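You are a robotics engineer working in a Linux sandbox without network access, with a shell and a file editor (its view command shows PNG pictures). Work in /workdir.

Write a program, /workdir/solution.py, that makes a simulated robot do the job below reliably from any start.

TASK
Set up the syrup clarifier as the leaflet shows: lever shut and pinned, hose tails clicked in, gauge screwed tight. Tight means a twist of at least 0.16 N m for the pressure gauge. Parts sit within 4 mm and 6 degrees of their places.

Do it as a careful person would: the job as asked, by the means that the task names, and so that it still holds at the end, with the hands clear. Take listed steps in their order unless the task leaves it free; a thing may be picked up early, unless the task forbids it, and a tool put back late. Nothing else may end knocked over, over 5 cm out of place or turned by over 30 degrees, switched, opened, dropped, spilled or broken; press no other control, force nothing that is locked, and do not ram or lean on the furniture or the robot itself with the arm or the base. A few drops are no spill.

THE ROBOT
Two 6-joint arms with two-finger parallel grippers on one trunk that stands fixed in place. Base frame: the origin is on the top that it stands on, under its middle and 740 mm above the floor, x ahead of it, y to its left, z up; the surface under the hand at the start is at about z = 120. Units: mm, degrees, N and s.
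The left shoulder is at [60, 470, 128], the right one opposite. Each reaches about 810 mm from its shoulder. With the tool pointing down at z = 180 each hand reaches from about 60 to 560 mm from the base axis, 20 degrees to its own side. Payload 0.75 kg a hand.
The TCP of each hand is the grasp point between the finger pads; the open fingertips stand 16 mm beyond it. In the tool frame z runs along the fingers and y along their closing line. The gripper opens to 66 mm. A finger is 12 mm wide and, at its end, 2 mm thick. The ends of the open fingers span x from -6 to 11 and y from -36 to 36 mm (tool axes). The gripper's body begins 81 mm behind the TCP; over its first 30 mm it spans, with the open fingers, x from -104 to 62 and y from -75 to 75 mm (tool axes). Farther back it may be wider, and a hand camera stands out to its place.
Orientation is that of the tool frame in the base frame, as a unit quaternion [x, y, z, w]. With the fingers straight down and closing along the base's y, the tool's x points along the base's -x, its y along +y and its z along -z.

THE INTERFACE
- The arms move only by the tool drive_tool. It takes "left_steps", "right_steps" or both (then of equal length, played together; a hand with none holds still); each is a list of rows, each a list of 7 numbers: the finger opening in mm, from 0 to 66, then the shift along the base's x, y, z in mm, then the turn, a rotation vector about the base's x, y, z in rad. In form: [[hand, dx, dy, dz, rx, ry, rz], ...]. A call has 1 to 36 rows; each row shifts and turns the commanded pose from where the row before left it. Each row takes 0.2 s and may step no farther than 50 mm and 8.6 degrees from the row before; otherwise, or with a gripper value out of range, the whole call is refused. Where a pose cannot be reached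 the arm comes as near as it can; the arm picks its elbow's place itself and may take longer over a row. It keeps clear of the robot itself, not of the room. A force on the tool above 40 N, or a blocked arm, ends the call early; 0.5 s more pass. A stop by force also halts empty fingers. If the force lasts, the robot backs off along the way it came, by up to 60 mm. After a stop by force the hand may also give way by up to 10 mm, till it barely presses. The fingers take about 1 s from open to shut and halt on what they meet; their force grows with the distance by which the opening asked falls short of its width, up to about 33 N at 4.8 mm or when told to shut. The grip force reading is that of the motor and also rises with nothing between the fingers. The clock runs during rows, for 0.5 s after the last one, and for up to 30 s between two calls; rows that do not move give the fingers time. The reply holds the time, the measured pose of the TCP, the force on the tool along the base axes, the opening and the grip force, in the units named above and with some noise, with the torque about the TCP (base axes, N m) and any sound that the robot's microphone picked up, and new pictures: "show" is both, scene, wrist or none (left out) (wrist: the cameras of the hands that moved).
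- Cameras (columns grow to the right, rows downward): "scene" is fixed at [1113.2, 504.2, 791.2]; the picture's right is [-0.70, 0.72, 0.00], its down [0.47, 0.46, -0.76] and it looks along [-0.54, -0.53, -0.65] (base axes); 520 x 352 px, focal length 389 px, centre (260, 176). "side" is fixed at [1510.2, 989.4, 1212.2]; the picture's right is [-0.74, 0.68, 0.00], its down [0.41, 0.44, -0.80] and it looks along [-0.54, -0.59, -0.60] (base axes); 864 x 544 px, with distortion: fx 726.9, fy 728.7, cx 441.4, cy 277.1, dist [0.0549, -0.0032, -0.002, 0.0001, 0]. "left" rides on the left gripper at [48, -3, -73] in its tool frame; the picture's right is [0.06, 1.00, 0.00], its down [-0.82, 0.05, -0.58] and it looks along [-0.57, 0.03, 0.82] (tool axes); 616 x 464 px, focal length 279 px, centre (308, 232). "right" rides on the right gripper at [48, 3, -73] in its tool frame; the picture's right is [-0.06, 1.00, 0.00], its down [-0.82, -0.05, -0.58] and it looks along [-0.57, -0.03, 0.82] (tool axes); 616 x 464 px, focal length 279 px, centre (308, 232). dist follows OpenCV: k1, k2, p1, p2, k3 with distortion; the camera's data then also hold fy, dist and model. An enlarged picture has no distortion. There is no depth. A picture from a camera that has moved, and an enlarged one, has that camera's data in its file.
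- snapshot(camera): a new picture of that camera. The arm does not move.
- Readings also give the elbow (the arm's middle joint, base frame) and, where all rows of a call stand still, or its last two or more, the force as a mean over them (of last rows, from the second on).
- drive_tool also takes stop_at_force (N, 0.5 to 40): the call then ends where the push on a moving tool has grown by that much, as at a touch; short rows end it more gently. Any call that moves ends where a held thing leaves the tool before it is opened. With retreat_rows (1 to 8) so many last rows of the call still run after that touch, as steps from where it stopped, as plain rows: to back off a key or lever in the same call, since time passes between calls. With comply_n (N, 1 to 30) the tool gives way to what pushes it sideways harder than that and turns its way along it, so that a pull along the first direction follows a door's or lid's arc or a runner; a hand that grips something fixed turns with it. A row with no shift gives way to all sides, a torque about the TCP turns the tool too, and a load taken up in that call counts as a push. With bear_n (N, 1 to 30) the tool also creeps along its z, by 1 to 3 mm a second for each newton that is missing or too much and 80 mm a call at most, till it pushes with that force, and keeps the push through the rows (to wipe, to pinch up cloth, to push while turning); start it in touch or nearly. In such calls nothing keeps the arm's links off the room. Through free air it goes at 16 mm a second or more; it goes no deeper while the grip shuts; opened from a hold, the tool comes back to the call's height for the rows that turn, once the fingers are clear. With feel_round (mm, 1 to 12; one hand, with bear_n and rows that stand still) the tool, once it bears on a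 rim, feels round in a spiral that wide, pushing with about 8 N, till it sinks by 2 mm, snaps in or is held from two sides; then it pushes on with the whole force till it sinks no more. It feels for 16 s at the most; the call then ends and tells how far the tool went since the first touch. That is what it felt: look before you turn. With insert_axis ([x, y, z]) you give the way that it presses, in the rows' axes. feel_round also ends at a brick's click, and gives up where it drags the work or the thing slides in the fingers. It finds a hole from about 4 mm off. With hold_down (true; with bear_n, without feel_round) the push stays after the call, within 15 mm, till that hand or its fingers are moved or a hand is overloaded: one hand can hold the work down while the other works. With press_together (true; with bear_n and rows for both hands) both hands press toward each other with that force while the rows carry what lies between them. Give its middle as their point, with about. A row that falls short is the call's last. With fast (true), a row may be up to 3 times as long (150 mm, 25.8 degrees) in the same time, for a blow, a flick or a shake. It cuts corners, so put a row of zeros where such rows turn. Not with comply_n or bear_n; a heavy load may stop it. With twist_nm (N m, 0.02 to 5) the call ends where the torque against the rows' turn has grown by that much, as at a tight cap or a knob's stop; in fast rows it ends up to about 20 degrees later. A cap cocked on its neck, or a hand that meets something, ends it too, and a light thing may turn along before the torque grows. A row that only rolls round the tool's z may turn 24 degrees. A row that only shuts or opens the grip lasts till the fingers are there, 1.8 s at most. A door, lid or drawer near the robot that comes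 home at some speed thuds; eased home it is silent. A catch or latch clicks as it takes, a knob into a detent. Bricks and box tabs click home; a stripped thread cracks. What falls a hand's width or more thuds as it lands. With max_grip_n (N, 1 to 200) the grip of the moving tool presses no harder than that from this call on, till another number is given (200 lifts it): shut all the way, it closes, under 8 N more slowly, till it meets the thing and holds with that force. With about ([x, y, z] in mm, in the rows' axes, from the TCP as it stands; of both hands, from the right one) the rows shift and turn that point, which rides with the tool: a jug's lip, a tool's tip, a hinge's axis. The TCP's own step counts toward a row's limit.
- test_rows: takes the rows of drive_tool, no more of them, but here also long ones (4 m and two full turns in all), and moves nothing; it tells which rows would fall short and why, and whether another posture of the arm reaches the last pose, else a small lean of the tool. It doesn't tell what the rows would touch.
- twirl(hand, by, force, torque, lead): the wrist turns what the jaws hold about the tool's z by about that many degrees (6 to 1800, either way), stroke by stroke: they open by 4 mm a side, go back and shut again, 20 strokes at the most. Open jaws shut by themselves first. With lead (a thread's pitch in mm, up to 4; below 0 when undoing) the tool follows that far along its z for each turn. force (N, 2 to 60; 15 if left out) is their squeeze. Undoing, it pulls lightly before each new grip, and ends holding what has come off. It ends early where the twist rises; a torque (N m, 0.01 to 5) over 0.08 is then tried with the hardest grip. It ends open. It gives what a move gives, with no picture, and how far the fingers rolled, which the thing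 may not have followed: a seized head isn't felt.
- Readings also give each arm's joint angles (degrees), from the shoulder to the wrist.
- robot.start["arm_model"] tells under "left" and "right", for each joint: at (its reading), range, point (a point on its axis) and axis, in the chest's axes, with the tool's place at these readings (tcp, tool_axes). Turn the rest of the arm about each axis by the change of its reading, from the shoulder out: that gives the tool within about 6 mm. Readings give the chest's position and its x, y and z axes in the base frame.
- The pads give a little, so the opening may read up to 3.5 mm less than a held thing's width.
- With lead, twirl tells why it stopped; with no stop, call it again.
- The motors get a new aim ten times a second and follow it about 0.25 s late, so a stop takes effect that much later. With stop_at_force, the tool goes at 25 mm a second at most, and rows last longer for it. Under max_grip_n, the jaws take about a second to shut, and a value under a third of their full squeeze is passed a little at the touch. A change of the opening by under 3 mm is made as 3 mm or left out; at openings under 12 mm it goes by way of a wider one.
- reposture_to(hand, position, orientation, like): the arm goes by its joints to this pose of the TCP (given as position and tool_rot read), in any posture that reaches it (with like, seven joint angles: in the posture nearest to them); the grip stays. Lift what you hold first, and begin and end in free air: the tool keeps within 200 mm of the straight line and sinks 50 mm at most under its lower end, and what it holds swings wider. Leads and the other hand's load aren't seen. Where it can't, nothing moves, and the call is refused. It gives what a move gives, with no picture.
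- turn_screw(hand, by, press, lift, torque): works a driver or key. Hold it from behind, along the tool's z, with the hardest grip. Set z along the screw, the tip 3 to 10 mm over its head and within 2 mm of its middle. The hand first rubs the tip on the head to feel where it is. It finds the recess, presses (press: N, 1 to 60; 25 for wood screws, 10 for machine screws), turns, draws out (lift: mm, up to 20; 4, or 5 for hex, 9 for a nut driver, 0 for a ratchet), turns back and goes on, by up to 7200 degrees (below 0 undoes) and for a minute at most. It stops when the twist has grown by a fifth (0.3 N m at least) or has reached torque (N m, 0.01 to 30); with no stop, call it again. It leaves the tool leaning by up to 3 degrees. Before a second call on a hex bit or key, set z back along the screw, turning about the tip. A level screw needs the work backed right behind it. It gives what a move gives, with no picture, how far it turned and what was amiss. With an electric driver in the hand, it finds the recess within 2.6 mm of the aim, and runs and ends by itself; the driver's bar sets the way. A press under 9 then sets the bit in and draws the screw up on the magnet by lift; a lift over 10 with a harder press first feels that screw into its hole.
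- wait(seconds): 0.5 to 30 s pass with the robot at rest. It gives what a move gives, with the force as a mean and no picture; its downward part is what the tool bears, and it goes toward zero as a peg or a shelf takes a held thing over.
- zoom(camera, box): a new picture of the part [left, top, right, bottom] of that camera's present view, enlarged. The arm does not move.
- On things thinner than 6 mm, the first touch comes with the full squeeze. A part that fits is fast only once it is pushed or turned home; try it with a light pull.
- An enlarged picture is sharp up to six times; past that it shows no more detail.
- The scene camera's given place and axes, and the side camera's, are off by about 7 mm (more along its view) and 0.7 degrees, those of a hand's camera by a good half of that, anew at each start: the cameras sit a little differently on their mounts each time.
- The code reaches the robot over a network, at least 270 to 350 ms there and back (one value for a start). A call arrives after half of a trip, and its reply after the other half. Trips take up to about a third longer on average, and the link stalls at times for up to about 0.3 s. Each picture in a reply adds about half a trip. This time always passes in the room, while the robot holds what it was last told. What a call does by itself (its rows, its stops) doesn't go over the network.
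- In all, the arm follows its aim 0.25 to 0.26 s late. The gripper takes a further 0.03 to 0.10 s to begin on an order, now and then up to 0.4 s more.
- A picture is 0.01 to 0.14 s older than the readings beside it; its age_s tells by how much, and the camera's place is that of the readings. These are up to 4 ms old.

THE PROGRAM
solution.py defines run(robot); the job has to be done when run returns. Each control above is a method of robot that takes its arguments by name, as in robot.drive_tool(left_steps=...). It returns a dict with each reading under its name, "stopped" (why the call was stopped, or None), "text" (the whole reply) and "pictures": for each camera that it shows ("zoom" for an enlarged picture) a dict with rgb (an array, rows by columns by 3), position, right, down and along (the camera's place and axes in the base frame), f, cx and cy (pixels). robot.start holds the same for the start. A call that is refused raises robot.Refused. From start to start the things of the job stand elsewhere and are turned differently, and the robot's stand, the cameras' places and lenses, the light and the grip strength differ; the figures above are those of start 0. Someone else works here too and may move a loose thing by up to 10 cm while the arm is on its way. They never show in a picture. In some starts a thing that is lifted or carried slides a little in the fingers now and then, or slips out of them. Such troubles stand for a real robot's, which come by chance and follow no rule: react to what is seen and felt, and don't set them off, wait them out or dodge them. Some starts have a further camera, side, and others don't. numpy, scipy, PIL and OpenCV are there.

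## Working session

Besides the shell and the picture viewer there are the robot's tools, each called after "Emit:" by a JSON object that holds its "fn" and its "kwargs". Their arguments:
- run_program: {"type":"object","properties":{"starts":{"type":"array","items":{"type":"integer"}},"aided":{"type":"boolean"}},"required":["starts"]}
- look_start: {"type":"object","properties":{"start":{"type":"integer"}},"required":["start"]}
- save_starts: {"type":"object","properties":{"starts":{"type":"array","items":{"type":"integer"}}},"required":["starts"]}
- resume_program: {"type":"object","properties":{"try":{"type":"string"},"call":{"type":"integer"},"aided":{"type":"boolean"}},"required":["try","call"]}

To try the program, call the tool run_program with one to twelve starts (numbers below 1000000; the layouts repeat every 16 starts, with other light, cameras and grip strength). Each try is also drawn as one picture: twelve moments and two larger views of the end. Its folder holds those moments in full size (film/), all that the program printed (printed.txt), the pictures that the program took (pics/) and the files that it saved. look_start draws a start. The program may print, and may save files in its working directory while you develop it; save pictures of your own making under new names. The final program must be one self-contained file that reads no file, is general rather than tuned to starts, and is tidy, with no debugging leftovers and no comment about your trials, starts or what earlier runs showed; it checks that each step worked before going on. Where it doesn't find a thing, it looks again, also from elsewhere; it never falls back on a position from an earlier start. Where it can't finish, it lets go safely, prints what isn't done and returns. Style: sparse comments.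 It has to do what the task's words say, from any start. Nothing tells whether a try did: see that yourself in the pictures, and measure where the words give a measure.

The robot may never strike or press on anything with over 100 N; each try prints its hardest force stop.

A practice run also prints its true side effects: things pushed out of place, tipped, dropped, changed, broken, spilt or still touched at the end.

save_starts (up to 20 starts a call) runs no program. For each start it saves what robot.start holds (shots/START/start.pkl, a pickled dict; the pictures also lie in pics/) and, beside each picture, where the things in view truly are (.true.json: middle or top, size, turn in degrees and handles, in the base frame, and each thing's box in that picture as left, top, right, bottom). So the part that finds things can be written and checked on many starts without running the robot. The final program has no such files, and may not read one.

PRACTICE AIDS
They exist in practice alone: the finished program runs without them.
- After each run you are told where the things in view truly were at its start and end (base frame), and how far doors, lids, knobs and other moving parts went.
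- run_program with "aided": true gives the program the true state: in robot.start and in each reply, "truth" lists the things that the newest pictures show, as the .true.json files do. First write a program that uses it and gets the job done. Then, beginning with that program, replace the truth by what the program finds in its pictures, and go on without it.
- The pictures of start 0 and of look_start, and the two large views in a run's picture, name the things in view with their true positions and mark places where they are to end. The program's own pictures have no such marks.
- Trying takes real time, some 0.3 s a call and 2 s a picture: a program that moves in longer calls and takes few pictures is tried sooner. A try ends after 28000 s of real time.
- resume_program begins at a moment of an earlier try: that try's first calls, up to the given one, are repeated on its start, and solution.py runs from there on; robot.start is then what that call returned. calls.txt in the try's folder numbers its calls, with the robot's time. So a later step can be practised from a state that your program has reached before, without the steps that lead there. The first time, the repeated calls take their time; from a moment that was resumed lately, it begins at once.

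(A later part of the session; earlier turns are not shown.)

```bash
cd /workdir; ls; ls dev; cat notes_starts.txt | head -100
```

```text
dev
notes_starts.txt
pics
runs
shots
solution.py
start0
__pycache__
ba.py
cal.pkl
ex.py
geo.py
kin.py
models0.py
mont.py
pic.py
press_fit.pkl
t1.py
t2.py
t3.py
t4.py
t5.py
t6.py
START 0 [327.4, 132.5, 266.3] [328.8, -715.8, 255.6] [0.0, -0.1, 128.0] [1.0, 0.0004, 0.0] [1113.2  504.2  791.2] 389.2 279.2 279.2 ['scene', 'right', 'left', 'side'] [60.0, 470.0, 0.0]
    0 {'name': 'drip pan', 'centre': [501.0, 220.0, 31.0], 'size': [67.0, 153.0, 40.0], 'yaw': 44.0, 'tilt': 0}
    0 {'name': 'end plate', 'centre': [560.0, -411.0, 80.0], 'size': [14.0, 140.0, 122.0], 'yaw': 90.0, 'tilt': 0}
    0 {'name': 'filter pad', 'centre': [560.0, -277.0, 80.0], 'size': [4.0, 140.0, 122.0], 'yaw': 90.0, 'tilt': 0}
    0 {'name': 'filter pad', 'centre': [560.0, -243.0, 80.0], 'size': [4.0, 140.0, 122.0], 'yaw': 90.0, 'tilt': 0}
    0 {'name': 'filter pad', 'centre': [560.0, -210.0, 80.0], 'size': [4.0, 140.0, 122.0], 'yaw': 90.0, 'tilt': 0}
    0 {'name': 'filter pad', 'centre': [560.0, -176.0, 80.0], 'size': [4.0, 140.0, 122.0], 'yaw': 90.0, 'tilt': 0}
    0 {'name': 'hollow frame', 'centre': [560.0, -344.0, 80.0], 'size': [16.0, 140.0, 122.0], 'yaw': 90.0, 'tilt': 0}
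    0 {'name': 'hollow frame', 'centre': [560.0, -310.0, 80.0], 'size': [16.0, 140.0, 122.0], 'yaw': 90.0, 'tilt': 0}
    0 {'name': 'hose tail', 'centre': [553.0, 345.0, 53.0], 'size': [19.0, 19.0, 46.0], 'yaw': 75.0, 'tilt': 0}
    0 {'name': 'hose tail', 'centre': [602.0, 332.0, 53.0], 'size': [19.0, 19.0, 46.0], 'yaw': 75.0, 'tilt': 0}
    0 {'name': 'lock pin', 'centre': [622.0, 363.0, 19.0], 'size': [16.0, 16.0, 42.0], 'yaw': -98.0, 'tilt': 90}
    0 {'name': 'pressure gauge', 'centre': [495.0, 361.0, 65.0], 'size': [42.0, 20.0, 63.0], 'yaw': 75.0, 'tilt': 0}
    0 {'name': 'ribbed plate', 'centre': [560.0, -377.0, 80.0], 'size': [10.0, 140.0, 122.0], 'yaw': 90.0, 'tilt': 0}
    0 {'name': 'syrup clarifier', 'centre': [540.0, 5.0, 71.0], 'size': [238.0, 175.0, 142.0], 'yaw': 90.0, 'tilt': 0}
START 1 [330.0, 125.2, 267.1] [265.0, -641.2, 284.5] [0.1, -0.0, 128.2] [1.0, 0.0004, 0.0] [ 773.1  815.6 1156.7] 476.9 279.2 279.2 ['scene', 'right', 'left', 'side'] [60.0, 470.0, 0.0]
    1 {'name': 'cam lever', 'centre': [434.0, 48.0, 103.0], 'handles': [[381.0, 27.0, 160.0]], 'moves': 'turns', 'axis': [0.0, 0.0, -1.0], 'pivot': [456.0, 51.0, 135.0], 'now': 0.0, 'shut_open': [0.0, 120.0]}
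    1 {'name': 'drip pan', 'centre': [537.0, 241.0, 31.0], 'size': [67.0, 153.0, 40.0], 'yaw': -79.0, 'tilt': 0}
    1 {'name': 'end plate', 'centre': [521.0, -392.0, 80.0], 'size': [14.0, 140.0, 122.0], 'yaw': 86.0, 'tilt': 0}
    1 {'name': 'filter pad', 'centre': [530.0, -258.0, 80.0], 'size': [4.0, 140.0, 122.0], 'yaw': 86.0, 'tilt': 0}
    1 {'name': 'filter pad', 'centre': [532.0, -225.0, 80.0], 'size': [4.0, 140.0, 122.0], 'yaw': 86.0, 'tilt': 0}
    1 {'name': 'filter pad', 'centre': [534.0, -191.0, 80.0], 'size': [4.0, 140.0, 122.0], 'yaw': 86.0, 'tilt': 0}
    1 {'name': 'filter pad', 'centre': [536.0, -158.0, 80.0], 'size': [4.0, 140.0, 122.0], 'yaw': 86.0, 'tilt': 0}
    1 {'name': 'hollow frame', 'centre': [525.0, -325.0, 80.0], 'size': [16.0, 140.0, 122.0], 'yaw': 86.0, 'tilt': 0}
    1 {'name': 'hollow frame', 'centre': [527.0, -292.0, 80.0], 'size': [16.0, 140.0, 122.0], 'yaw': 86.0, 'tilt': 0}
    1 {'name': 'hose tail', 'centre': [546.0, 347.0, 53.0], 'size': [19.0, 19.0, 46.0], 'yaw': 92.0, 'tilt': 0}
    1 {'name': 'hose tail', 'centre': [596.0, 349.0, 53.0], 'size': [19.0, 19.0, 46.0], 'yaw': 92.0, 'tilt': 0}
    1 {'name': 'lock pin', 'centre': [682.0, 353.0, 12.0], 'size': [16.0, 16.0, 42.0], 'yaw': 33.0, 'tilt': 102}
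    1 {'name': 'pressure gauge', 'centre': [486.0, 345.0, 65.0], 'size': [42.0, 20.0, 63.0], 'yaw': 92.0, 'tilt': 0}
    1 {'name': 'ribbed plate', 'centre': [523.0, -359.0, 80.0], 'size': [10.0, 140.0, 122.0], 'yaw': 86.0, 'tilt': 0}
    1 {'name': 'syrup clarifier', 'centre': [536.0, 46.0, 71.0], 'size': [238.0, 175.0, 142.0], 'yaw': 168.0, 'tilt': 0}
START 2 [320.1, 148.4, 267.3] [330.1, -123.5, 267.0] [0.1, -0.1, 127.9] [1.0, 0.0004, 0.0] [ 839.3 -507.1  870.3] 401.4 279.2 279.2 ['scene', 'right', 'left', 'side'] [60.0, 470.0, 0.0]
    2 {'name': 'clarifier leaflet', 'centre': [225.0, -56.0, 133.0], 'size': [420.0, 193.0, 265.0], 'yaw': 93.0, 'tilt': 0}
    2 {'name': 'clarifier plate rack', 'centre': [480.0, -287.0, 48.0], 'size': [300.0, 160.0, 96.0], 'yaw': 98.0, 'tilt': 0}
    2 {'name': 'drip pan', 'centre': [459.0, 250.0, 31.0], 'size': [67.0, 153.0, 40.0], 'yaw': -81.0, 'tilt': 0}
    2 {'name': 'end plate', 'centre': [496.0, -402.0, 80.0], 'size': [14.0, 140.0, 122.0], 'yaw': 98.0, 'tilt': 0}
    2 {'name': 'filter pad', 'centre': [464.0, -169.0, 80.0], 'size': [4.0, 140.0, 122.0], 'yaw': 98.0, 'tilt': 0}
    2 {'name': 'filter pad', 'centre': [468.0, -203.0, 80.0], 'size': [4.0, 140.0, 122.0], 'yaw': 98.0, 'tilt': 0}
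    2 {'name': 'filter pad', 'centre': [473.0, -236.0, 80.0], 'size': [4.0, 140.0, 122.0], 'yaw': 98.0, 'tilt': 0}
    2 {'name': 'filter pad', 'centre': [478.0, -269.0, 80.0], 'size': [4.0, 140.0, 122.0], 'yaw': 98.0, 'tilt': 0}
    2 {'name': 'hollow frame', 'centre': [482.0, -302.0, 80.0], 'size': [16.0, 140.0, 122.0], 'yaw': 98.0, 'tilt': 0}
    2 {'name': 'hollow frame', 'centre': [487.0, -335.0, 80.0], 'size': [16.0, 140.0, 122.0], 'yaw': 98.0, 'tilt': 0}
    2 {'name': 'hose tail', 'centre': [469.0, 334.0, 53.0], 'size': [19.0, 19.0, 46.0], 'yaw': 86.0, 'tilt': 0}
    2 {'name': 'hose tail', 'centre': [519.0, 331.0, 53.0], 'size': [19.0, 19.0, 46.0], 'yaw': 86.0, 'tilt': 0}
    2 {'name': 'lock pin', 'centre': [591.0, 286.0, 14.0], 'size': [16.0, 16.0, 42.0], 'yaw': 81.0, 'tilt': 111}
    2 {'name': 'pressure gauge', 'centre': [409.0, 339.0, 65.0], 'size': [42.0, 20.0, 63.0], 'yaw': 86.0, 'tilt': 0}
    2 {'name': 'ribbed plate', 'centre': [492.0, -368.0, 80.0], 'size': [10.0, 140.0, 122.0], 'yaw': 98.0, 'tilt': 0}
    2 {'name': 'syrup clarifier', 'centre': [497.0, 32.0, 71.0], 'size': [238.0, 175.0, 142.0], 'yaw': -19.0, 'tilt': 0}
START 3 [364.3, 669.4, 255.8] [279.4, -760.2, 258.1] [0.1, -0.2, 128.0] [1.0, 0.0, 0.0] [1351.9  314.4 1088.9] 383.4 279.2 279.2 ['scene', 'right', 'left', 'side'] [60.0, 470.0, 0.0]
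    3 {'name': 'drip pan', 'centre': [650.0, 107.0, 31.0], 'size': [67.0, 153.0, 40.0], 'yaw': 69.0, 'tilt': 8}
    3 {'name': 'end plate', 'centre': [560.0, -511.0, 80.0], 'size': [14.0, 140.0, 122.0], 'yaw': 90.0, 'tilt': 0}
    3 {'name': 'filter pad', 'centre': [560.0, -377.0, 80.0], 'size': [4.0, 140.0, 122.0], 'yaw': 90.0, 'tilt': 0}
    3 {'name': 'filter pad', 'centre': [560.0, -344.0, 80.0], 'size': [4.0, 140.0, 122.0], 'yaw': 90.0, 'tilt': 0}
    3 {'name': 'filter pad', 'centre': [560.0, -310.0, 80.0], 'size': [4.0, 140.0, 122.0], 'yaw': 90.0, 'tilt': 0}
    3 {'name': 'filter pad', 'centre': [560.0, -277.0, 80.0], 'size': [4.0, 140.0, 122.0], 'yaw': 90.0, 'tilt': 0}
    3 {'name': 'hollow frame', 'centre': [560.0, -444.0, 80.0], 'size': [16.0, 140.0, 122.0], 'yaw': 90.0, 'tilt': 0}
    3 {'name': 'hollow frame', 'centre': [560.0, -411.0, 80.0], 'size': [16.0, 140.0, 122.0], 'yaw': 90.0, 'tilt': 0}
    3 {'name': 'hose tail', 'centre': [532.0, 253.0, 53.0], 'size': [19.0, 19.0, 46.0], 'yaw': 85.0, 'tilt': 0}
    3 {'name': 'hose tail', 'centre': [582.0, 248.0, 53.0], 'size': [19.0, 19.0, 46.0], 'yaw': 85.0, 'tilt': 0}
    3 {'name': 'lock pin', 'centre': [525.0, 139.0, 19.0], 'size': [16.0, 16.0, 42.0], 'yaw': 118.0, 'tilt': 90}
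    3 {'name': 'pressure gauge', 'centre': [473.0, 258.0, 65.0], 'size': [42.0, 20.0, 63.0], 'yaw': 85.0, 'tilt': 0}
    3 {'name': 'ribbed plate', 'centre': [560.0, -478.0, 80.0], 'size': [10.0, 140.0, 122.0], 'yaw': 90.0, 'tilt': 0}
    3 {'name': 'syrup clarifier', 'centre': [540.0, -102.0, 71.0], 'size': [238.0, 175.0, 142.0], 'yaw': 85.0, 'tilt': 0}
START 4 [347.5, 692.6, 259.7] [301.5, -742.3, 258.4] [-0.1, -0.1, 127.9] [1.0, 0.0004, 0.0] [1306.4 1069.5 1026.7] 483.6 279.2 279.2 ['scene', 'right', 'left', 'side'] [60.0, 470.0, 0.0]
    4 {'name': 'drip pan', 'centre': [506.0, 162.0, 31.0], 'size': [67.0, 153.0, 40.0], 'yaw': -123.0, 'tilt': 0}
    4 {'name': 'end plate', 'centre': [563.0, -466.0, 80.0], 'size': [14.0, 140.0, 122.0], 'yaw': 96.0, 'tilt': 0}
    4 {'name': 'filter pad', 'centre': [539.0, -233.0, 80.0], 'size': [4.0, 140.0, 122.0], 'yaw': 96.0, 'tilt': 0}
    4 {'name': 'filter pad', 'centre': [542.0, -266.0, 80.0], 'size': [4.0, 140.0, 122.0], 'yaw': 96.0, 'tilt': 0}
    4 {'name': 'filter pad', 'centre': [546.0, -299.0, 80.0], 'size': [4.0, 140.0, 122.0], 'yaw': 96.0, 'tilt': 0}
    4 {'name': 'filter pad', 'centre': [549.0, -333.0, 80.0], 'size': [4.0, 140.0, 122.0], 'yaw': 96.0, 'tilt': 0}
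    4 {'name': 'hollow frame', 'centre': [553.0, -366.0, 80.0], 'size': [16.0, 140.0, 122.0], 'yaw': 96.0, 'tilt': 0}
    4 {'name': 'hollow frame', 'centre': [556.0, -399.0, 80.0], 'size': [16.0, 140.0, 122.0], 'yaw': 96.0, 'tilt': 0}
    4 {'name': 'hose tail', 'centre': [545.0, 295.0, 53.0], 'size': [19.0, 19.0, 46.0], 'yaw': 90.0, 'tilt': 0}
    4 {'name': 'hose tail', 'centre': [595.0, 295.0, 53.0], 'size': [19.0, 19.0, 46.0], 'yaw': 90.0, 'tilt': 0}
    4 {'name': 'lock pin', 'centre': [637.0, 345.0, 21.0], 'size': [16.0, 16.0, 42.0], 'yaw': -139.0, 'tilt': 0}
    4 {'name': 'pressure gauge', 'centre': [485.0, 295.0, 65.0], 'size': [42.0, 20.0, 63.0], 'yaw': 90.0, 'tilt': 0}
    4 {'name': 'ribbed plate', 'centre': [559.0, -433.0, 80.0], 'size': [10.0, 140.0, 122.0], 'yaw': 96.0, 'tilt': 0}
    4 {'name': 'syrup clarifier', 'centre': [513.0, -52.0, 71.0], 'size': [238.0, 175.0, 142.0], 'yaw': 94.0, 'tilt': 0}
START 5 [260.0, 125.9, 295.2] [332.6, -117.0, 265.6] [-0.1, 0.0, 128.1] [1.0, 0.0, 0.0] [1175.1  904.3 1437.1] 483.6 279.2 279.2 ['scene', 'right', 'left', 'side'] [60.0, 470.0, 0.0]
    5 {'name': 'cam lever', 'centre': [450.0, 104.0, 103.0], 'handles': [[418.0, 152.0, 160.0]], 'moves': 'turns', 'axis': [0.0, 0.0, -1.0], 'pivot': [456.0, 83.0, 135.0], 'now': 0.0, 'shut_open': [0.0, 120.0]}
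    5 {'name': 'clarifier leaflet', 'centre': [199.0, 18.0, 133.0], 'size': [420.0, 193.0, 265.0], 'yaw': 89.0, 'tilt': 0}
    5 {'name': 'drip pan', 'centre': [559.0, 229.0, 30.0], 'size': [67.0, 153.0, 40.0], 'yaw': 72.0, 'tilt': 7}
    5 {'name': 'end plate', 'centre': [491.0, -415.0, 80.0], 'size': [14.0, 140.0, 122.0], 'yaw': 87.0, 'tilt': 0}
    5 {'name': 'filter pad', 'centre': [498.0, -281.0, 80.0], 'size': [4.0, 140.0, 122.0], 'yaw': 87.0, 'tilt': 0}
    5 {'name': 'filter pad', 'centre': [500.0, -247.0, 80.0], 'size': [4.0, 140.0, 122.0], 'yaw': 87.0, 'tilt': 0}
    5 {'name': 'filter pad', 'centre': [502.0, -214.0, 80.0], 'size': [4.0, 140.0, 122.0], 'yaw': 87.0, 'tilt': 0}
    5 {'name': 'filter pad', 'centre': [504.0, -181.0, 80.0], 'size': [4.0, 140.0, 122.0], 'yaw': 87.0, 'tilt': 0}
    5 {'name': 'hollow frame', 'centre': [495.0, -348.0, 80.0], 'size': [16.0, 140.0, 122.0], 'yaw': 87.0, 'tilt': 0}
    5 {'name': 'hollow frame', 'centre': [497.0, -314.0, 80.0], 'size': [16.0, 140.0, 122.0], 'yaw': 87.0, 'tilt': 0}
    5 {'name': 'hose tail', 'centre': [431.0, 376.0, 53.0], 'size': [19.0, 19.0, 46.0], 'yaw': 87.0, 'tilt': 0}
    5 {'name': 'hose tail', 'centre': [481.0, 374.0, 53.0], 'size': [19.0, 19.0, 46.0], 'yaw': 87.0, 'tilt': 0}
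    5 {'name': 'lock pin', 'centre': [386.0, 269.0, 19.0], 'size': [16.0, 16.0, 42.0], 'yaw': 163.0, 'tilt': 90}
    5 {'name': 'pressure gauge', 'centre': [372.0, 379.0, 65.0], 'size': [42.0, 20.0, 63.0], 'yaw': 87.0, 'tilt': 0}
    5 {'name': 'ribbed plate', 'centre': [493.0, -381.0, 80.0], 'size': [10.0, 140.0, 122.0], 'yaw': 87.0, 'tilt': 0}
    5 {'name': 'syrup clarifier', 'centre': [468.0, 3.0, 71.0], 'size': [238.0, 175.0, 142.0], 'yaw': 89.0, 'tilt': 0}
START 6 [321.8, 144.8, 267.3] [327.1, -131.4, 267.2] [-0.1, 0.1, 128.1] [1.0, 0.0004, 0.0] [ 977.2  499.6 1206.8] 483.6 279.2 279.2 ['scene', 'right', 'left', 'side'] [60.0, 470.0, 0.0]
    6 {'name': 'cam lever', 'centre': [475.0, 123.0, 103.0], 'handles': [[463.0, 179.0, 160.0]], 'moves': 'turns', 'axis': [0.0, 0.0, -1.0], 'pivot': [474.0, 101.0, 135.0], 'now': 0.0, 'shut_open': [0.0, 120.0]}
    6 {'name': 'clarifier leaflet', 'centre': [192.0, 3.0, 133.0], 'size': [420.0, 193.0, 265.0], 'yaw': 83.0, 'tilt': 0}
    6 {'name': 'drip pan', 'centre': [451.0, 277.0, 31.0], 'size': [67.0, 153.0, 40.0], 'yaw': -89.0, 'tilt': 0}
    6 {'name': 'end plate', 'centre': [499.0, -416.0, 80.0], 'size': [14.0, 140.0, 122.0], 'yaw': 91.0, 'tilt': 0}
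```

```bash
cd /workdir; cat dev/kin.py dev/ex.py dev/geo.py dev/models0.py
```

```text
import numpy as np
from scipy.spatial.transform import Rotation as Rot
def Rz(d): return Rot.from_euler('z',d,degrees=True).as_matrix()
def Ry(d): return Rot.from_euler('y',d,degrees=True).as_matrix()
def Rx(d): return Rot.from_euler('x',d,degrees=True).as_matrix()
DOWN=np.diag([-1.,1,-1])
SH={'left':np.array([60,470,128.]),'right':np.array([60,-470,128.])}
L1=np.hypot(300,60); OFF=np.degrees(np.arctan2(60,300)); L2=300.; L3=200.
def fk(h,q):
    q=list(q)
    if len(q)==7: q.pop(2)
    s=-1 if h=='left' else 1
    R=Rz(s*q[0])@Ry(q[1]); e=SH[h]+R@[60,0,300]
    R=R@Ry(q[2]); w=e+R@[0,0,300]
    R=R@Rz(s*q[3])@Ry(q[4])@Rz(s*q[5])
    return w+R@[0,0,L3],R,e,w
def ik(h,p,R,flip=False):
    s=-1 if h=='left' else 1
    w=np.array(p)-R[:,2]*L3-SH[h]
    az=np.degrees(np.arctan2(w[1],w[0])); r=np.hypot(w[0],w[1]); d=np.linalg.norm(w)
    c=(d*d-L1*L1-L2*L2)/(2*L1*L2)
    b=np.arccos(np.clip(c,-1,1))
    q1=np.degrees(np.arctan2(r,w[2])-np.arctan2(L2*np.sin(b),L1+L2*np.cos(b)))-OFF
    q2=np.degrees(b)+OFF
    M=(Rz(az)@Ry(q1+q2)).T@R
    a,bb,cc=Rot.from_matrix(M).as_euler('ZYZ',degrees=True)
    if flip: a,bb,cc=(a+360)%360-180,-bb,(cc+360)%360-180
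    return np.array([s*az,q1,q2,s*a,bb,s*cc]),d
if __name__=='__main__':
    import pickle
    for st in (0,3,5):
        d=pickle.load(open(f'shots/{st}/start.pkl','rb'))
        for h in SH:
            p,R,e,w=fk(h,d[h+'_joint angles'])
            Rm=Rot.from_quat(d[h+'_tool_rot']).as_matrix()
            print(p.round(1),d[h+'_position'],np.degrees(Rot.from_matrix(R@Rm.T).as_rotvec()).round(2),e.round(1),d[h+'_elbow'],ik(h,d[h+'_position'],Rm)[0].round(1),d[h+'_joint angles'])
    print(fk('left',[32.8, 32.6, 0.0, 21.8, 1.4, 126.4, -70.0])[0],[438.7,221.7,323.7])
import numpy as np, pickle, time
from kin import *
np.set_printoptions(suppress=True,linewidth=200)
class A:
    def __init__(s,robot):
        s.r=robot; s.last=robot.start; s.w={h:66 for h in SH}; s.log=[]
        s.cmd={h:s.pose(h) for h in s.w}
    def pose(s,h):
        return np.array(s.last[h+'_position']),Rot.from_quat(s.last[h+'_tool_rot']).as_matrix()
    def upd(s,r):
        d=dict(s.last); d.update(r); s.last=d; return r
    def show(s,h,tag=''):
        p,R=s.pose(h); pc,Rc=s.cmd[h]
        print(tag,h,'t',s.last['t'],p,'err',(p-pc).round(1),np.degrees(Rot.from_matrix(R@Rc.T).as_rotvec()).round(1),'F',s.last[h+'_ft_force'],s.last[h+'_moment'],'w',s.last[h+'_width'],s.last[h+'_finger_force'],'q',s.last[h+'_joint angles'],s.last['stopped'])
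    def path(s,h,poses,hold=0,**k):
        p0,R0=s.cmd[h]; rows=[]
        for p,R in poses:
            rows.append([s.w[h],*(p-p0),*Rot.from_matrix(R@R0.T).as_rotvec()]); p0,R0=p,R
        rows+=[[s.w[h],0,0,0,0,0,0]]*hold
        rows=[[float(x) for x in r] for r in rows]
        while rows:
            r=s.upd(s.r.drive_tool(**{h+'_steps':rows[:36]},**k)); rows=rows[36:]
            if r['stopped']: break
        s.cmd[h]=(p0,R0) if not r['stopped'] else s.pose(h); s.show(h)
        return r
    def go(s,h,p=None,R=None,w=None,step=35,ang=7,**k):
        p0,R0=s.cmd[h]
        p=p0 if p is None else np.array(p,float); R=R0 if R is None else R
        if w is not None: s.w[h]=w
        rv=Rot.from_matrix(R@R0.T).as_rotvec()
        n=max(1,int(np.ceil(max(np.linalg.norm(p-p0)/step,np.degrees(np.linalg.norm(rv))/ang))))
        return s.path(h,[(p0+(p-p0)*i/n,Rot.from_rotvec(rv*i/n).as_matrix()@R0) for i in range(1,n+1)],**k)
    def jgo(s,h,p,R,w=None,**k):
        if w is not None: s.w[h]=w
        q0=ik(h,*s.cmd[h])[0]; q1,d=ik(h,p,R)
        print('jgo',np.round(p),q1.round(),round(d))
        n=2
        while True:
            P=[fk(h,q0+(q1-q0)*i/n)[:2] for i in range(n+1)]
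            if all(np.linalg.norm(a[0]-b[0])<40 and np.degrees(Rot.from_matrix(a[1]@b[1].T).magnitude())<7.5 for a,b in zip(P,P[1:])): break
            n+=1
        return s.path(h,P[1:],**k)
    def snap(s,c): return s.r.snapshot(camera=c)['pictures'][c]
    def zoom(s,c,b): return s.r.zoom(camera=c,box=[float(x) for x in b])['pictures']['zoom']
    def zoomat(s,c,P,k,pic=None):
        pic=pic or s.snap(c); u=proj(pic,P); H,W=pic['rgb'].shape[:2]
        u=np.clip(u,[W/k/2,H/k/2],[W-W/k/2,H-H/k/2])
        return s.zoom(c,[u[0]-W/k/2,u[1]-H/k/2,u[0]+W/k/2,u[1]+H/k/2])
def proj(pic,P):
    d=np.array(P,float)-pic['position']
    z=d@pic['along']
    return np.stack([pic['cx']+pic['f']*(d@pic['right'])/z,pic['cy']+pic['f']*(d@pic['down'])/z],-1)
def tool(az,tilt,roll=0):
    "tool z leaning by tilt toward azimuth az; roll 0 = camera on the near/lower side"
    return Rz(az)@Ry(-tilt)@DOWN@Rz(roll)
def azi(h,p): return np.degrees(np.arctan2(p[1]-SH[h][1],p[0]-SH[h][0]))
CAM={'left':(np.array([48,-3,-73.]),np.array([[0.06,1,0],[-.82,.05,-.58],[-.57,.03,.82]])),
     'right':(np.array([48,3,-73.]),np.array([[-0.06,1,0],[-.82,-.05,-.58],[-.57,-.03,.82]]))}
def look(h,c,t):
    c=np.array(c,float); d=np.array(t)-c; d/=np.linalg.norm(d)
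    C=Rot.from_matrix(CAM[h][1].T).as_matrix()
    best=None
    x=np.cross(d,[0.01,0,1]); x/=np.linalg.norm(x)
    for a in range(0,360,5):
        R=np.stack([x,np.cross(d,x),d],1)@Rz(a)@C.T
        p=c-R@CAM[h][0]
        q,dd=ik(h,p,R)
        low=min((p+R@v)[2] for v in ([0,36,16],[0,-36,16],[-104,75,-81],[-104,-75,-81],[62,75,-81],[62,-75,-81],[0,0,-200]))
        cost=max(0,dd-585)*10+max(0,abs(q[5])-165)*10+max(0,q[4]-115)*10+max(0,20-q[4])*5+abs(q[3])*.3+max(0,170-low)*5+max(0,q[1]-60)*10
        if best is None or cost<best[0]: best=cost,p,R,q,dd,low
    print('look',best[0].round(),best[1].round(),best[3].round(),round(best[4]),round(best[5]))
    return best[1],best[2]
import numpy as np, cv2
from scipy.spatial.transform import Rotation as Rot
from kin import Rx,Ry,Rz
def pose(p=(0,0,0),R=None):
    T=np.eye(4); T[:3,3]=p
    if R is not None: T[:3,:3]=R
    return T
def inv(T): return pose(-T[:3,:3].T@T[:3,3],T[:3,:3].T)
def app(T,P): return np.asarray(P,float)@T[:3,:3].T+T[:3,3]
def twist(x): return pose(x[:3],Rot.from_rotvec(x[3:]).as_matrix())
def untwist(T): return np.r_[T[:3,3],Rot.from_matrix(T[:3,:3]).as_rotvec()]
ALONG_X=pose(R=np.array([[0,0,1.],[1,0,0],[0,1,0]]))
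def prism(poly,z0,z1,tag='',T=None,round_=False,solid=True,top=1.0):
    return dict(poly=np.array(poly,float),z=(z0,z1),tag=tag,T=np.eye(4) if T is None else T,round=round_,solid=solid,top=top)
def box(x0,x1,y0,y1,z0,z1,tag='',T=None):
    return prism([(x0,y0),(x1,y0),(x1,y1),(x0,y1)],z0,z1,tag,T)
def cyl(x,y,r,z0,z1,tag='',T=None,solid=True,r1=None):
    a=np.arange(24)*np.pi/12
    return prism(np.c_[np.cos(a),np.sin(a)]*r,z0,z1,tag,(np.eye(4) if T is None else T)@pose((x,y,0)),True,solid,1 if r1 is None else r1/r)
class Model:
    def __init__(s,pieces,step=2.5,like=None):
        s.pieces=pieces; E=[];planes=[]
        for k,p in enumerate(pieces):
            n=len(p['poly']); z0,z1=p['z']; T=p['T']
            lo=app(T,np.c_[p['poly'],np.full(n,z0)]); hi=app(T,np.c_[p['poly']*p['top'] if np.isscalar(p['top']) else p['top'],np.full(n,z1)])
            lo2,hi2=np.roll(lo,-1,0),np.roll(hi,-1,0)
            N=np.cross(lo2-lo,hi-lo); N/=np.linalg.norm(N,axis=1)[:,None]
            up=np.tile(T[:3,2],(n,1)); f=np.zeros((n,1))
            E.append(np.c_[hi,hi2,N,up,f,f+k])
            if p['solid']:
                E+=[np.c_[lo,lo2,N,-up,f,f+k],np.c_[lo,hi,N,np.roll(N,1,0),f+p['round'],f+k]]
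                st=2 if p['round'] else 1
                M=np.cross(np.roll(lo,-st,0)-lo,hi-lo)[::st]; M/=np.linalg.norm(M,axis=1)[:,None]
                pl=np.r_[np.c_[M,(M*lo[::st]).sum(1)],[[*up[0],up[0]@hi[0]],[*-up[0],-up[0]@lo[0]]]]
                planes.append(pl[np.arange(14)%len(pl)])
        E=np.concatenate(E); s.planes=np.array(planes)
        d=E[:,3:6]-E[:,:3]; L=np.linalg.norm(d,axis=1)
        if like is None:
            cnt=np.maximum(1,np.round(L/step)).astype(int)
            s.idx=np.repeat(np.arange(len(E)),cnt); s.frac=np.concatenate([(np.arange(c)+.5)/c for c in cnt])
            P=E[s.idx,:3]+d[s.idx]*s.frac[:,None]; a,b=E[s.idx,6:9],E[s.idx,9:12]
            i1,i2,i3=s.inside(P+.4*(a-b)),s.inside(P+.4*(b-a)),s.inside(P+.4*(a+b))
            hole=~np.array([p['solid'] for p in pieces])[E[s.idx,13].astype(int)]
            keep=np.where(E[s.idx,12]>0,~i3,(~i1&~i2)|((i1^i2)&i3))|hole
            s.idx,s.frac=s.idx[keep],s.frac[keep]
        else: s.idx,s.frac=like.idx,like.frac
        s.pts=E[s.idx,:3]+d[s.idx]*s.frac[:,None]; s.tan=(d/L[:,None])[s.idx]
        s.n1,s.n2,s.smooth=E[s.idx,6:9],E[s.idx,9:12],E[s.idx,12]>0
        s.tag=np.array([p['tag'] for p in pieces])[E[s.idx,13].astype(int)]
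    def inside(s,P,m=0.):
        return ((P@s.planes[...,:3].reshape(-1,3).T).reshape(len(P),-1,14)<s.planes[...,3]+m).all(2).any(1)
    def hides(s,c,P,m=-.4):
        n=s.planes[...,:3].reshape(-1,3).astype(np.float32)
        num=(s.planes[...,3].ravel()+m-n@c).astype(np.float32); den=(P-c).astype(np.float32)@n.T
        den[np.abs(den)<1e-6]=1e-6
        t=(num/den).reshape(len(P),-1,14); neg=(den<0).reshape(t.shape)
        t0=np.where(neg,t,0).max(2); t1=np.where(neg,1,t).min(2)
        return (t0<np.minimum(t1,1)).any(1)
    def visible(s,c):
        v=c-s.pts; f1=(v*s.n1).sum(1)>0; f2=(v*s.n2).sum(1)>0
        i=np.flatnonzero(np.where(s.smooth,f1^f2,f1|f2))
        return i[~s.hides(c,s.pts[i])]
def campose(p):
    return pose(p['position'],Rot.from_matrix(np.stack([p['right'],p['down'],p['along']],1)).as_matrix())
def project(p,X):
    return X[...,:2]/X[...,2:]*p['f']+[p['cx']-.5,p['cy']-.5]
def samples(p,m,T,mask=None):
    i=m.visible(inv(T)[:3,3]); X=app(T,m.pts[i]); ok=X[:,2]>10; i,X=i[ok],X[ok]
    u=project(p,X); t=project(p,X+m.tan[i]@T[:3,:3].T*.1)-u
    L=np.linalg.norm(t,axis=1); t/=L[:,None]+1e-9
    H,W=p['rgb'].shape[:2]
    ok=(u[:,0]>3)&(u[:,0]<W-4)&(u[:,1]>3)&(u[:,1]<H-4)&(L*X[:,2]/p['f']>.02)
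    if mask is not None:
        k=np.clip(u.round().astype(int),0,[W-1,H-1]); ok&=~mask[k[:,1],k[:,0]]
    return i[ok],u[ok],np.c_[-t[ok,1],t[ok,0]]
def profiles(img,u,n,r,spread=1.5):
    s=np.arange(-r-1,r+1.01,.5 if r<8 else 1.); t=np.c_[n[:,1],-n[:,0]]; out=0
    for k in (-spread,0,spread):
        G=(u[:,None]+n[:,None]*s[:,None]+t[:,None]*k).astype(np.float32)
        out=out+cv2.remap(img,G[...,0],G[...,1],cv2.INTER_LINEAR,borderMode=cv2.BORDER_REPLICATE)
    k=2 if r<8 else 1
    return s[k:-k],(out[:,2*k:]-out[:,:-2*k])/3
def prep(p):
    if 'img' not in p: p['img']=cv2.GaussianBlur(p['rgb'].astype(np.float32),(0,0),.7)
    return p['img']
def edges(p,u,n,r):
    s,g=profiles(prep(p),u,n,r); g=np.linalg.norm(g,axis=2)
    pk=np.zeros_like(g,bool); pk[:,1:-1]=(g[:,1:-1]>=g[:,:-2])&(g[:,1:-1]>g[:,2:])
    sc=np.where(pk&(g>10),g/(g+25)*np.exp(-.5*(s/(.6*r))**2),0)
    j=np.clip(sc.argmax(1),1,len(s)-2); k=np.arange(len(u))
    a,b,c=g[k,j-1],g[k,j],g[k,j+1]
    d=s[j]+(s[1]-s[0])*np.clip(.5*(a-c)/np.minimum(a-2*b+c,-1e-6),-.5,.5)
    return d,np.where(sc[k,j]>0,b/(b+25),0)
def jac(p,X,n):
    g=np.c_[n,-(n*X[:,:2]).sum(1)/X[:,2]]*p['f']/X[:,2:]
    return g
def coarse(p,m,T,mask,R=40,rots=(-4,-2,0,2,4),scales=(.95,1,1.05)):
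    i,u,n=samples(p,m,T,mask); k=np.random.RandomState(0).permutation(len(i))[:500]; i,u,n=i[k],u[k],n[k]
    img=prep(p); gx=cv2.Sobel(img,cv2.CV_32F,1,0)/4; gy=cv2.Sobel(img,cv2.CV_32F,0,1)/4
    a,b,c=(gx*gx).sum(2),(gy*gy).sum(2),(gx*gy).sum(2); mag=np.sqrt(a+b); th=.5*np.arctan2(2*c,a-b)
    w=mag/(mag+25); 
    if mask is not None: w[mask]=0
    maps=[]
    for o in range(12):
        e=w*np.cos(th-o*np.pi/12)**16
        e=cv2.GaussianBlur(cv2.dilate(e.astype(np.float32),np.ones((3,3))),(0,0),1.2)
        maps.append(np.pad(e-cv2.GaussianBlur(e,(0,0),8)*.7,R+60))
    o=np.round(np.arctan2(n[:,1],n[:,0])/(np.pi/12)).astype(int)%12; c0=u.mean(0); best=(-1e9,)
    for a in rots:
        for sc in scales:
            v=(u-c0)@Rz(a)[:2,:2].T*sc+c0; q=v.round().astype(int)+60; S=0
            for (x,y),oo in zip(q,o): S=S+maps[oo][y:y+2*R+1,x:x+2*R+1]
            y,x=np.unravel_index(S.argmax(),S.shape)
            if S[y,x]>best[0]: best=S[y,x],v+[x-R,y-R]
    for _ in range(4):
        X=app(T,m.pts[i]); r=best[1]-project(p,X); J=[];cen=X.mean(0)
        for e in np.eye(2):
            g=jac(p,X,np.tile(e,(len(X),1))); J.append(np.c_[g,np.cross(X,g)])
        J=np.concatenate(J); x=np.linalg.solve(J.T@J/len(J)+np.diag([1/8**2]*3+[1/.06**2]*3)*4,J.T@r.T.ravel()/len(J))
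        T=twist(x)@T
    return T
def refine(p,m,T,mask=None,rs=(10,8,6,4,3,3)):
    for r in rs:
        i,u,n=samples(p,m,T,mask); d,w=edges(p,u,n,r); X=app(T,m.pts[i]); g=jac(p,X,n); J=np.c_[g,np.cross(X,g)]; x=np.zeros(6)
        for _ in range(5):
            W=w/(1+((d-J@x)/(r*.25))**2)**2
            x=np.linalg.solve(J.T@(J*W[:,None])+np.diag([1/8**2]*3+[1/.06**2]*3)*r,J.T@(W*d))
        T=twist(x)@T
    return T,np.mean((np.abs(d-J@x)<1)&(w>0))
def draw(p,items,mask=None,k=2):
    im=cv2.resize(p['rgb'],None,fx=k,fy=k,interpolation=cv2.INTER_CUBIC)
    for m,T in items:
        i,u,n=samples(p,m,T,mask)
        for a,b in zip(u,n):
            a=(a+.5)*k-.5; t=np.array([b[1],-b[0]])*1.2
            cv2.line(im,tuple(((a-t)*16).astype(int)),tuple(((a+t)*16).astype(int)),(255,0,255),1,cv2.LINE_AA,4)
    return im
from geo import *
PRESS=dict(bz=5,bx0=-95,by0=-100,hx0=-32,hy=68,hz=129.5,sx=-16,sy=50,sr=10.5,sh=5.1,sz=142,px=-70,pr=9,ph=4.6,pz=139,qx=-88,qy=17,qz0=105,qz1=129,
 wx0=135,wx1=143,wy=68,wz=117,ry0=54,ry1=62,rz0=97,rz1=107,kx=94.5,ky0=-50,ky1=14,kz0=118,kz1=128,cx=105,hole=36,hr=3.7,
 lz0=131,lz1=139,lw=9,l0=-9,l1=89,la=30,nx=80,nr=11,nr0=9,nz=172,nzm=167,postr=5,camr=22,cama=-8,cz0=67.5,cz1=91.5,
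 gx0=73.5,gx1=81,gy0=-50,gyb=56,gyb1=61,gz=9,gt=16,lx0=-90,lx1=-5,ly0=-95.5,ly1=-78,nr1=7)
def press(d):
    globals().update(d)
    L=pose((cx,0,0),Rz(la))
    return [box(bx0,bx0+238,by0,by0+175,0,bz),box(hx0,0,-hy,hy,bz,hz),
      cyl(sx,-sy,sr,hz,sz,'red'),cyl(sx,sy,sr,hz,sz,'blue'),cyl(sx,-sy,sh,hz,sz,'red',solid=False),cyl(sx,sy,sh,hz,sz,'blue',solid=False),
      box(qx,hx0,-qy,qy,qz0,qz1),cyl(px,0,pr,qz1,pz,'brass'),cyl(px,0,ph,qz1,pz,'brass',solid=False),
      box(wx0,wx1,-wy,wy,bz,wz),box(0,wx0,ry0,ry1,rz0,rz1),box(0,wx0,-ry1,-ry0,rz0,rz1),
      box(kx,wx1,ky0,ky1,kz0,kz1),cyl(cx,-hole,hr,kz0,kz1,solid=False),
      box(l0,l1,-lw,lw,lz0,lz1,'red',L),cyl(hole,0,hr,lz0,lz1,'red',L,solid=False),cyl(nx,0,nr0,lz1,nzm,'black',L,r1=nr),cyl(nx,0,nr,nzm,nz,'black',L,r1=nr1),
      cyl(cx,0,postr,bz,cz0),cyl(cx,0,postr*.8,cz1,kz0),cyl(0,cama,camr,cz0,cz1,'brass',L),
      prism([(gx1,gy0),(gx1,gyb),(gx0,gyb),(gx0,gy0+gt),(gx1-1,gy0)],bz,gz),box(0,gx1,gyb,gyb1,bz,gz),box(lx0,lx1,ly0,ly1,bz,bz+.45)]
RACK=dict(bx=152,by=79,bz=6,wx0=139,wx1=146,wy=65,wz=112,ry0=54,ry1=62,rz0=95,rz1=103,pitch=33.6,x0=117.5,
  ez0=103,ez1=113,pw=50,pz=121,tw=12,tz=141,toff=34,foot=19,ch=10,t0=2,t1=8,t2=5,t3=7,ey=70,ew=12,hw=38,hz1=107)
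def plate(t,off,tag,T,w=None):
    T=T@ALONG_X; w=tw if w is None else w
    return [prism([(-pw+ch,foot),(pw-ch,foot),(pw,foot+ch),(pw,pz),(-pw,pz),(-pw,foot+ch)],-t,t,tag,T),box(-ey,ey,ez0,ez1,-t,t,tag,T),box(off-w,off+w,pz,tz,-t,t,tag,T)]
def rack(d):
    globals().update(d)
    P=[box(-bx,bx,-by,by,0,bz),box(wx0,wx1,-wy,wy,bz,wz),box(-wx1,-wx0,-wy,wy,bz,wz),box(-wx0,wx0,ry0,ry1,rz0,rz1),box(-wx0,wx0,-ry1,-ry0,rz0,rz1)]
    for i,(t,off,tag) in enumerate([(t0,0,'white')]*4+[(t1,-toff,'yellow')]*2+[(t2,toff,'green'),(t3,0,'grey')]):
        P+=plate(t,off,tag,pose((x0-pitch*i,0,0)))
    return P
TRAY=dict(bx0=-140,bx1=40,by=112,bz=11,kx=20,ky=100,kz=41,hy=-80,hr=3.5,ry=-35,ly=15,gy=75,cr=9.5,cz=55,nr=5,nr1=5.8,nz=65,nr2=4.7,tz=76,gr=21,gz=75,gt0=-10,gt1=10,sr=7)
def tray(d):
    globals().update(d)
    P=[box(bx0,bx1,-by,by,0,bz),box(-kx,kx,-ky,ky,bz,kz),cyl(0,hy,hr,bz,kz,solid=False)]
    for y,tag in ((ry,'red'),(ly,'blue')):
        P+=[cyl(0,y,cr,kz,cz,tag),cyl(0,y,nr,cz,nz,r1=nr1),cyl(0,y,nr1,nz,tz,r1=nr2)]
    G=pose((0,gy,gz),Rx(90))
    return P+[cyl(0,0,gr,gt0,gt1,'black',G)]
```

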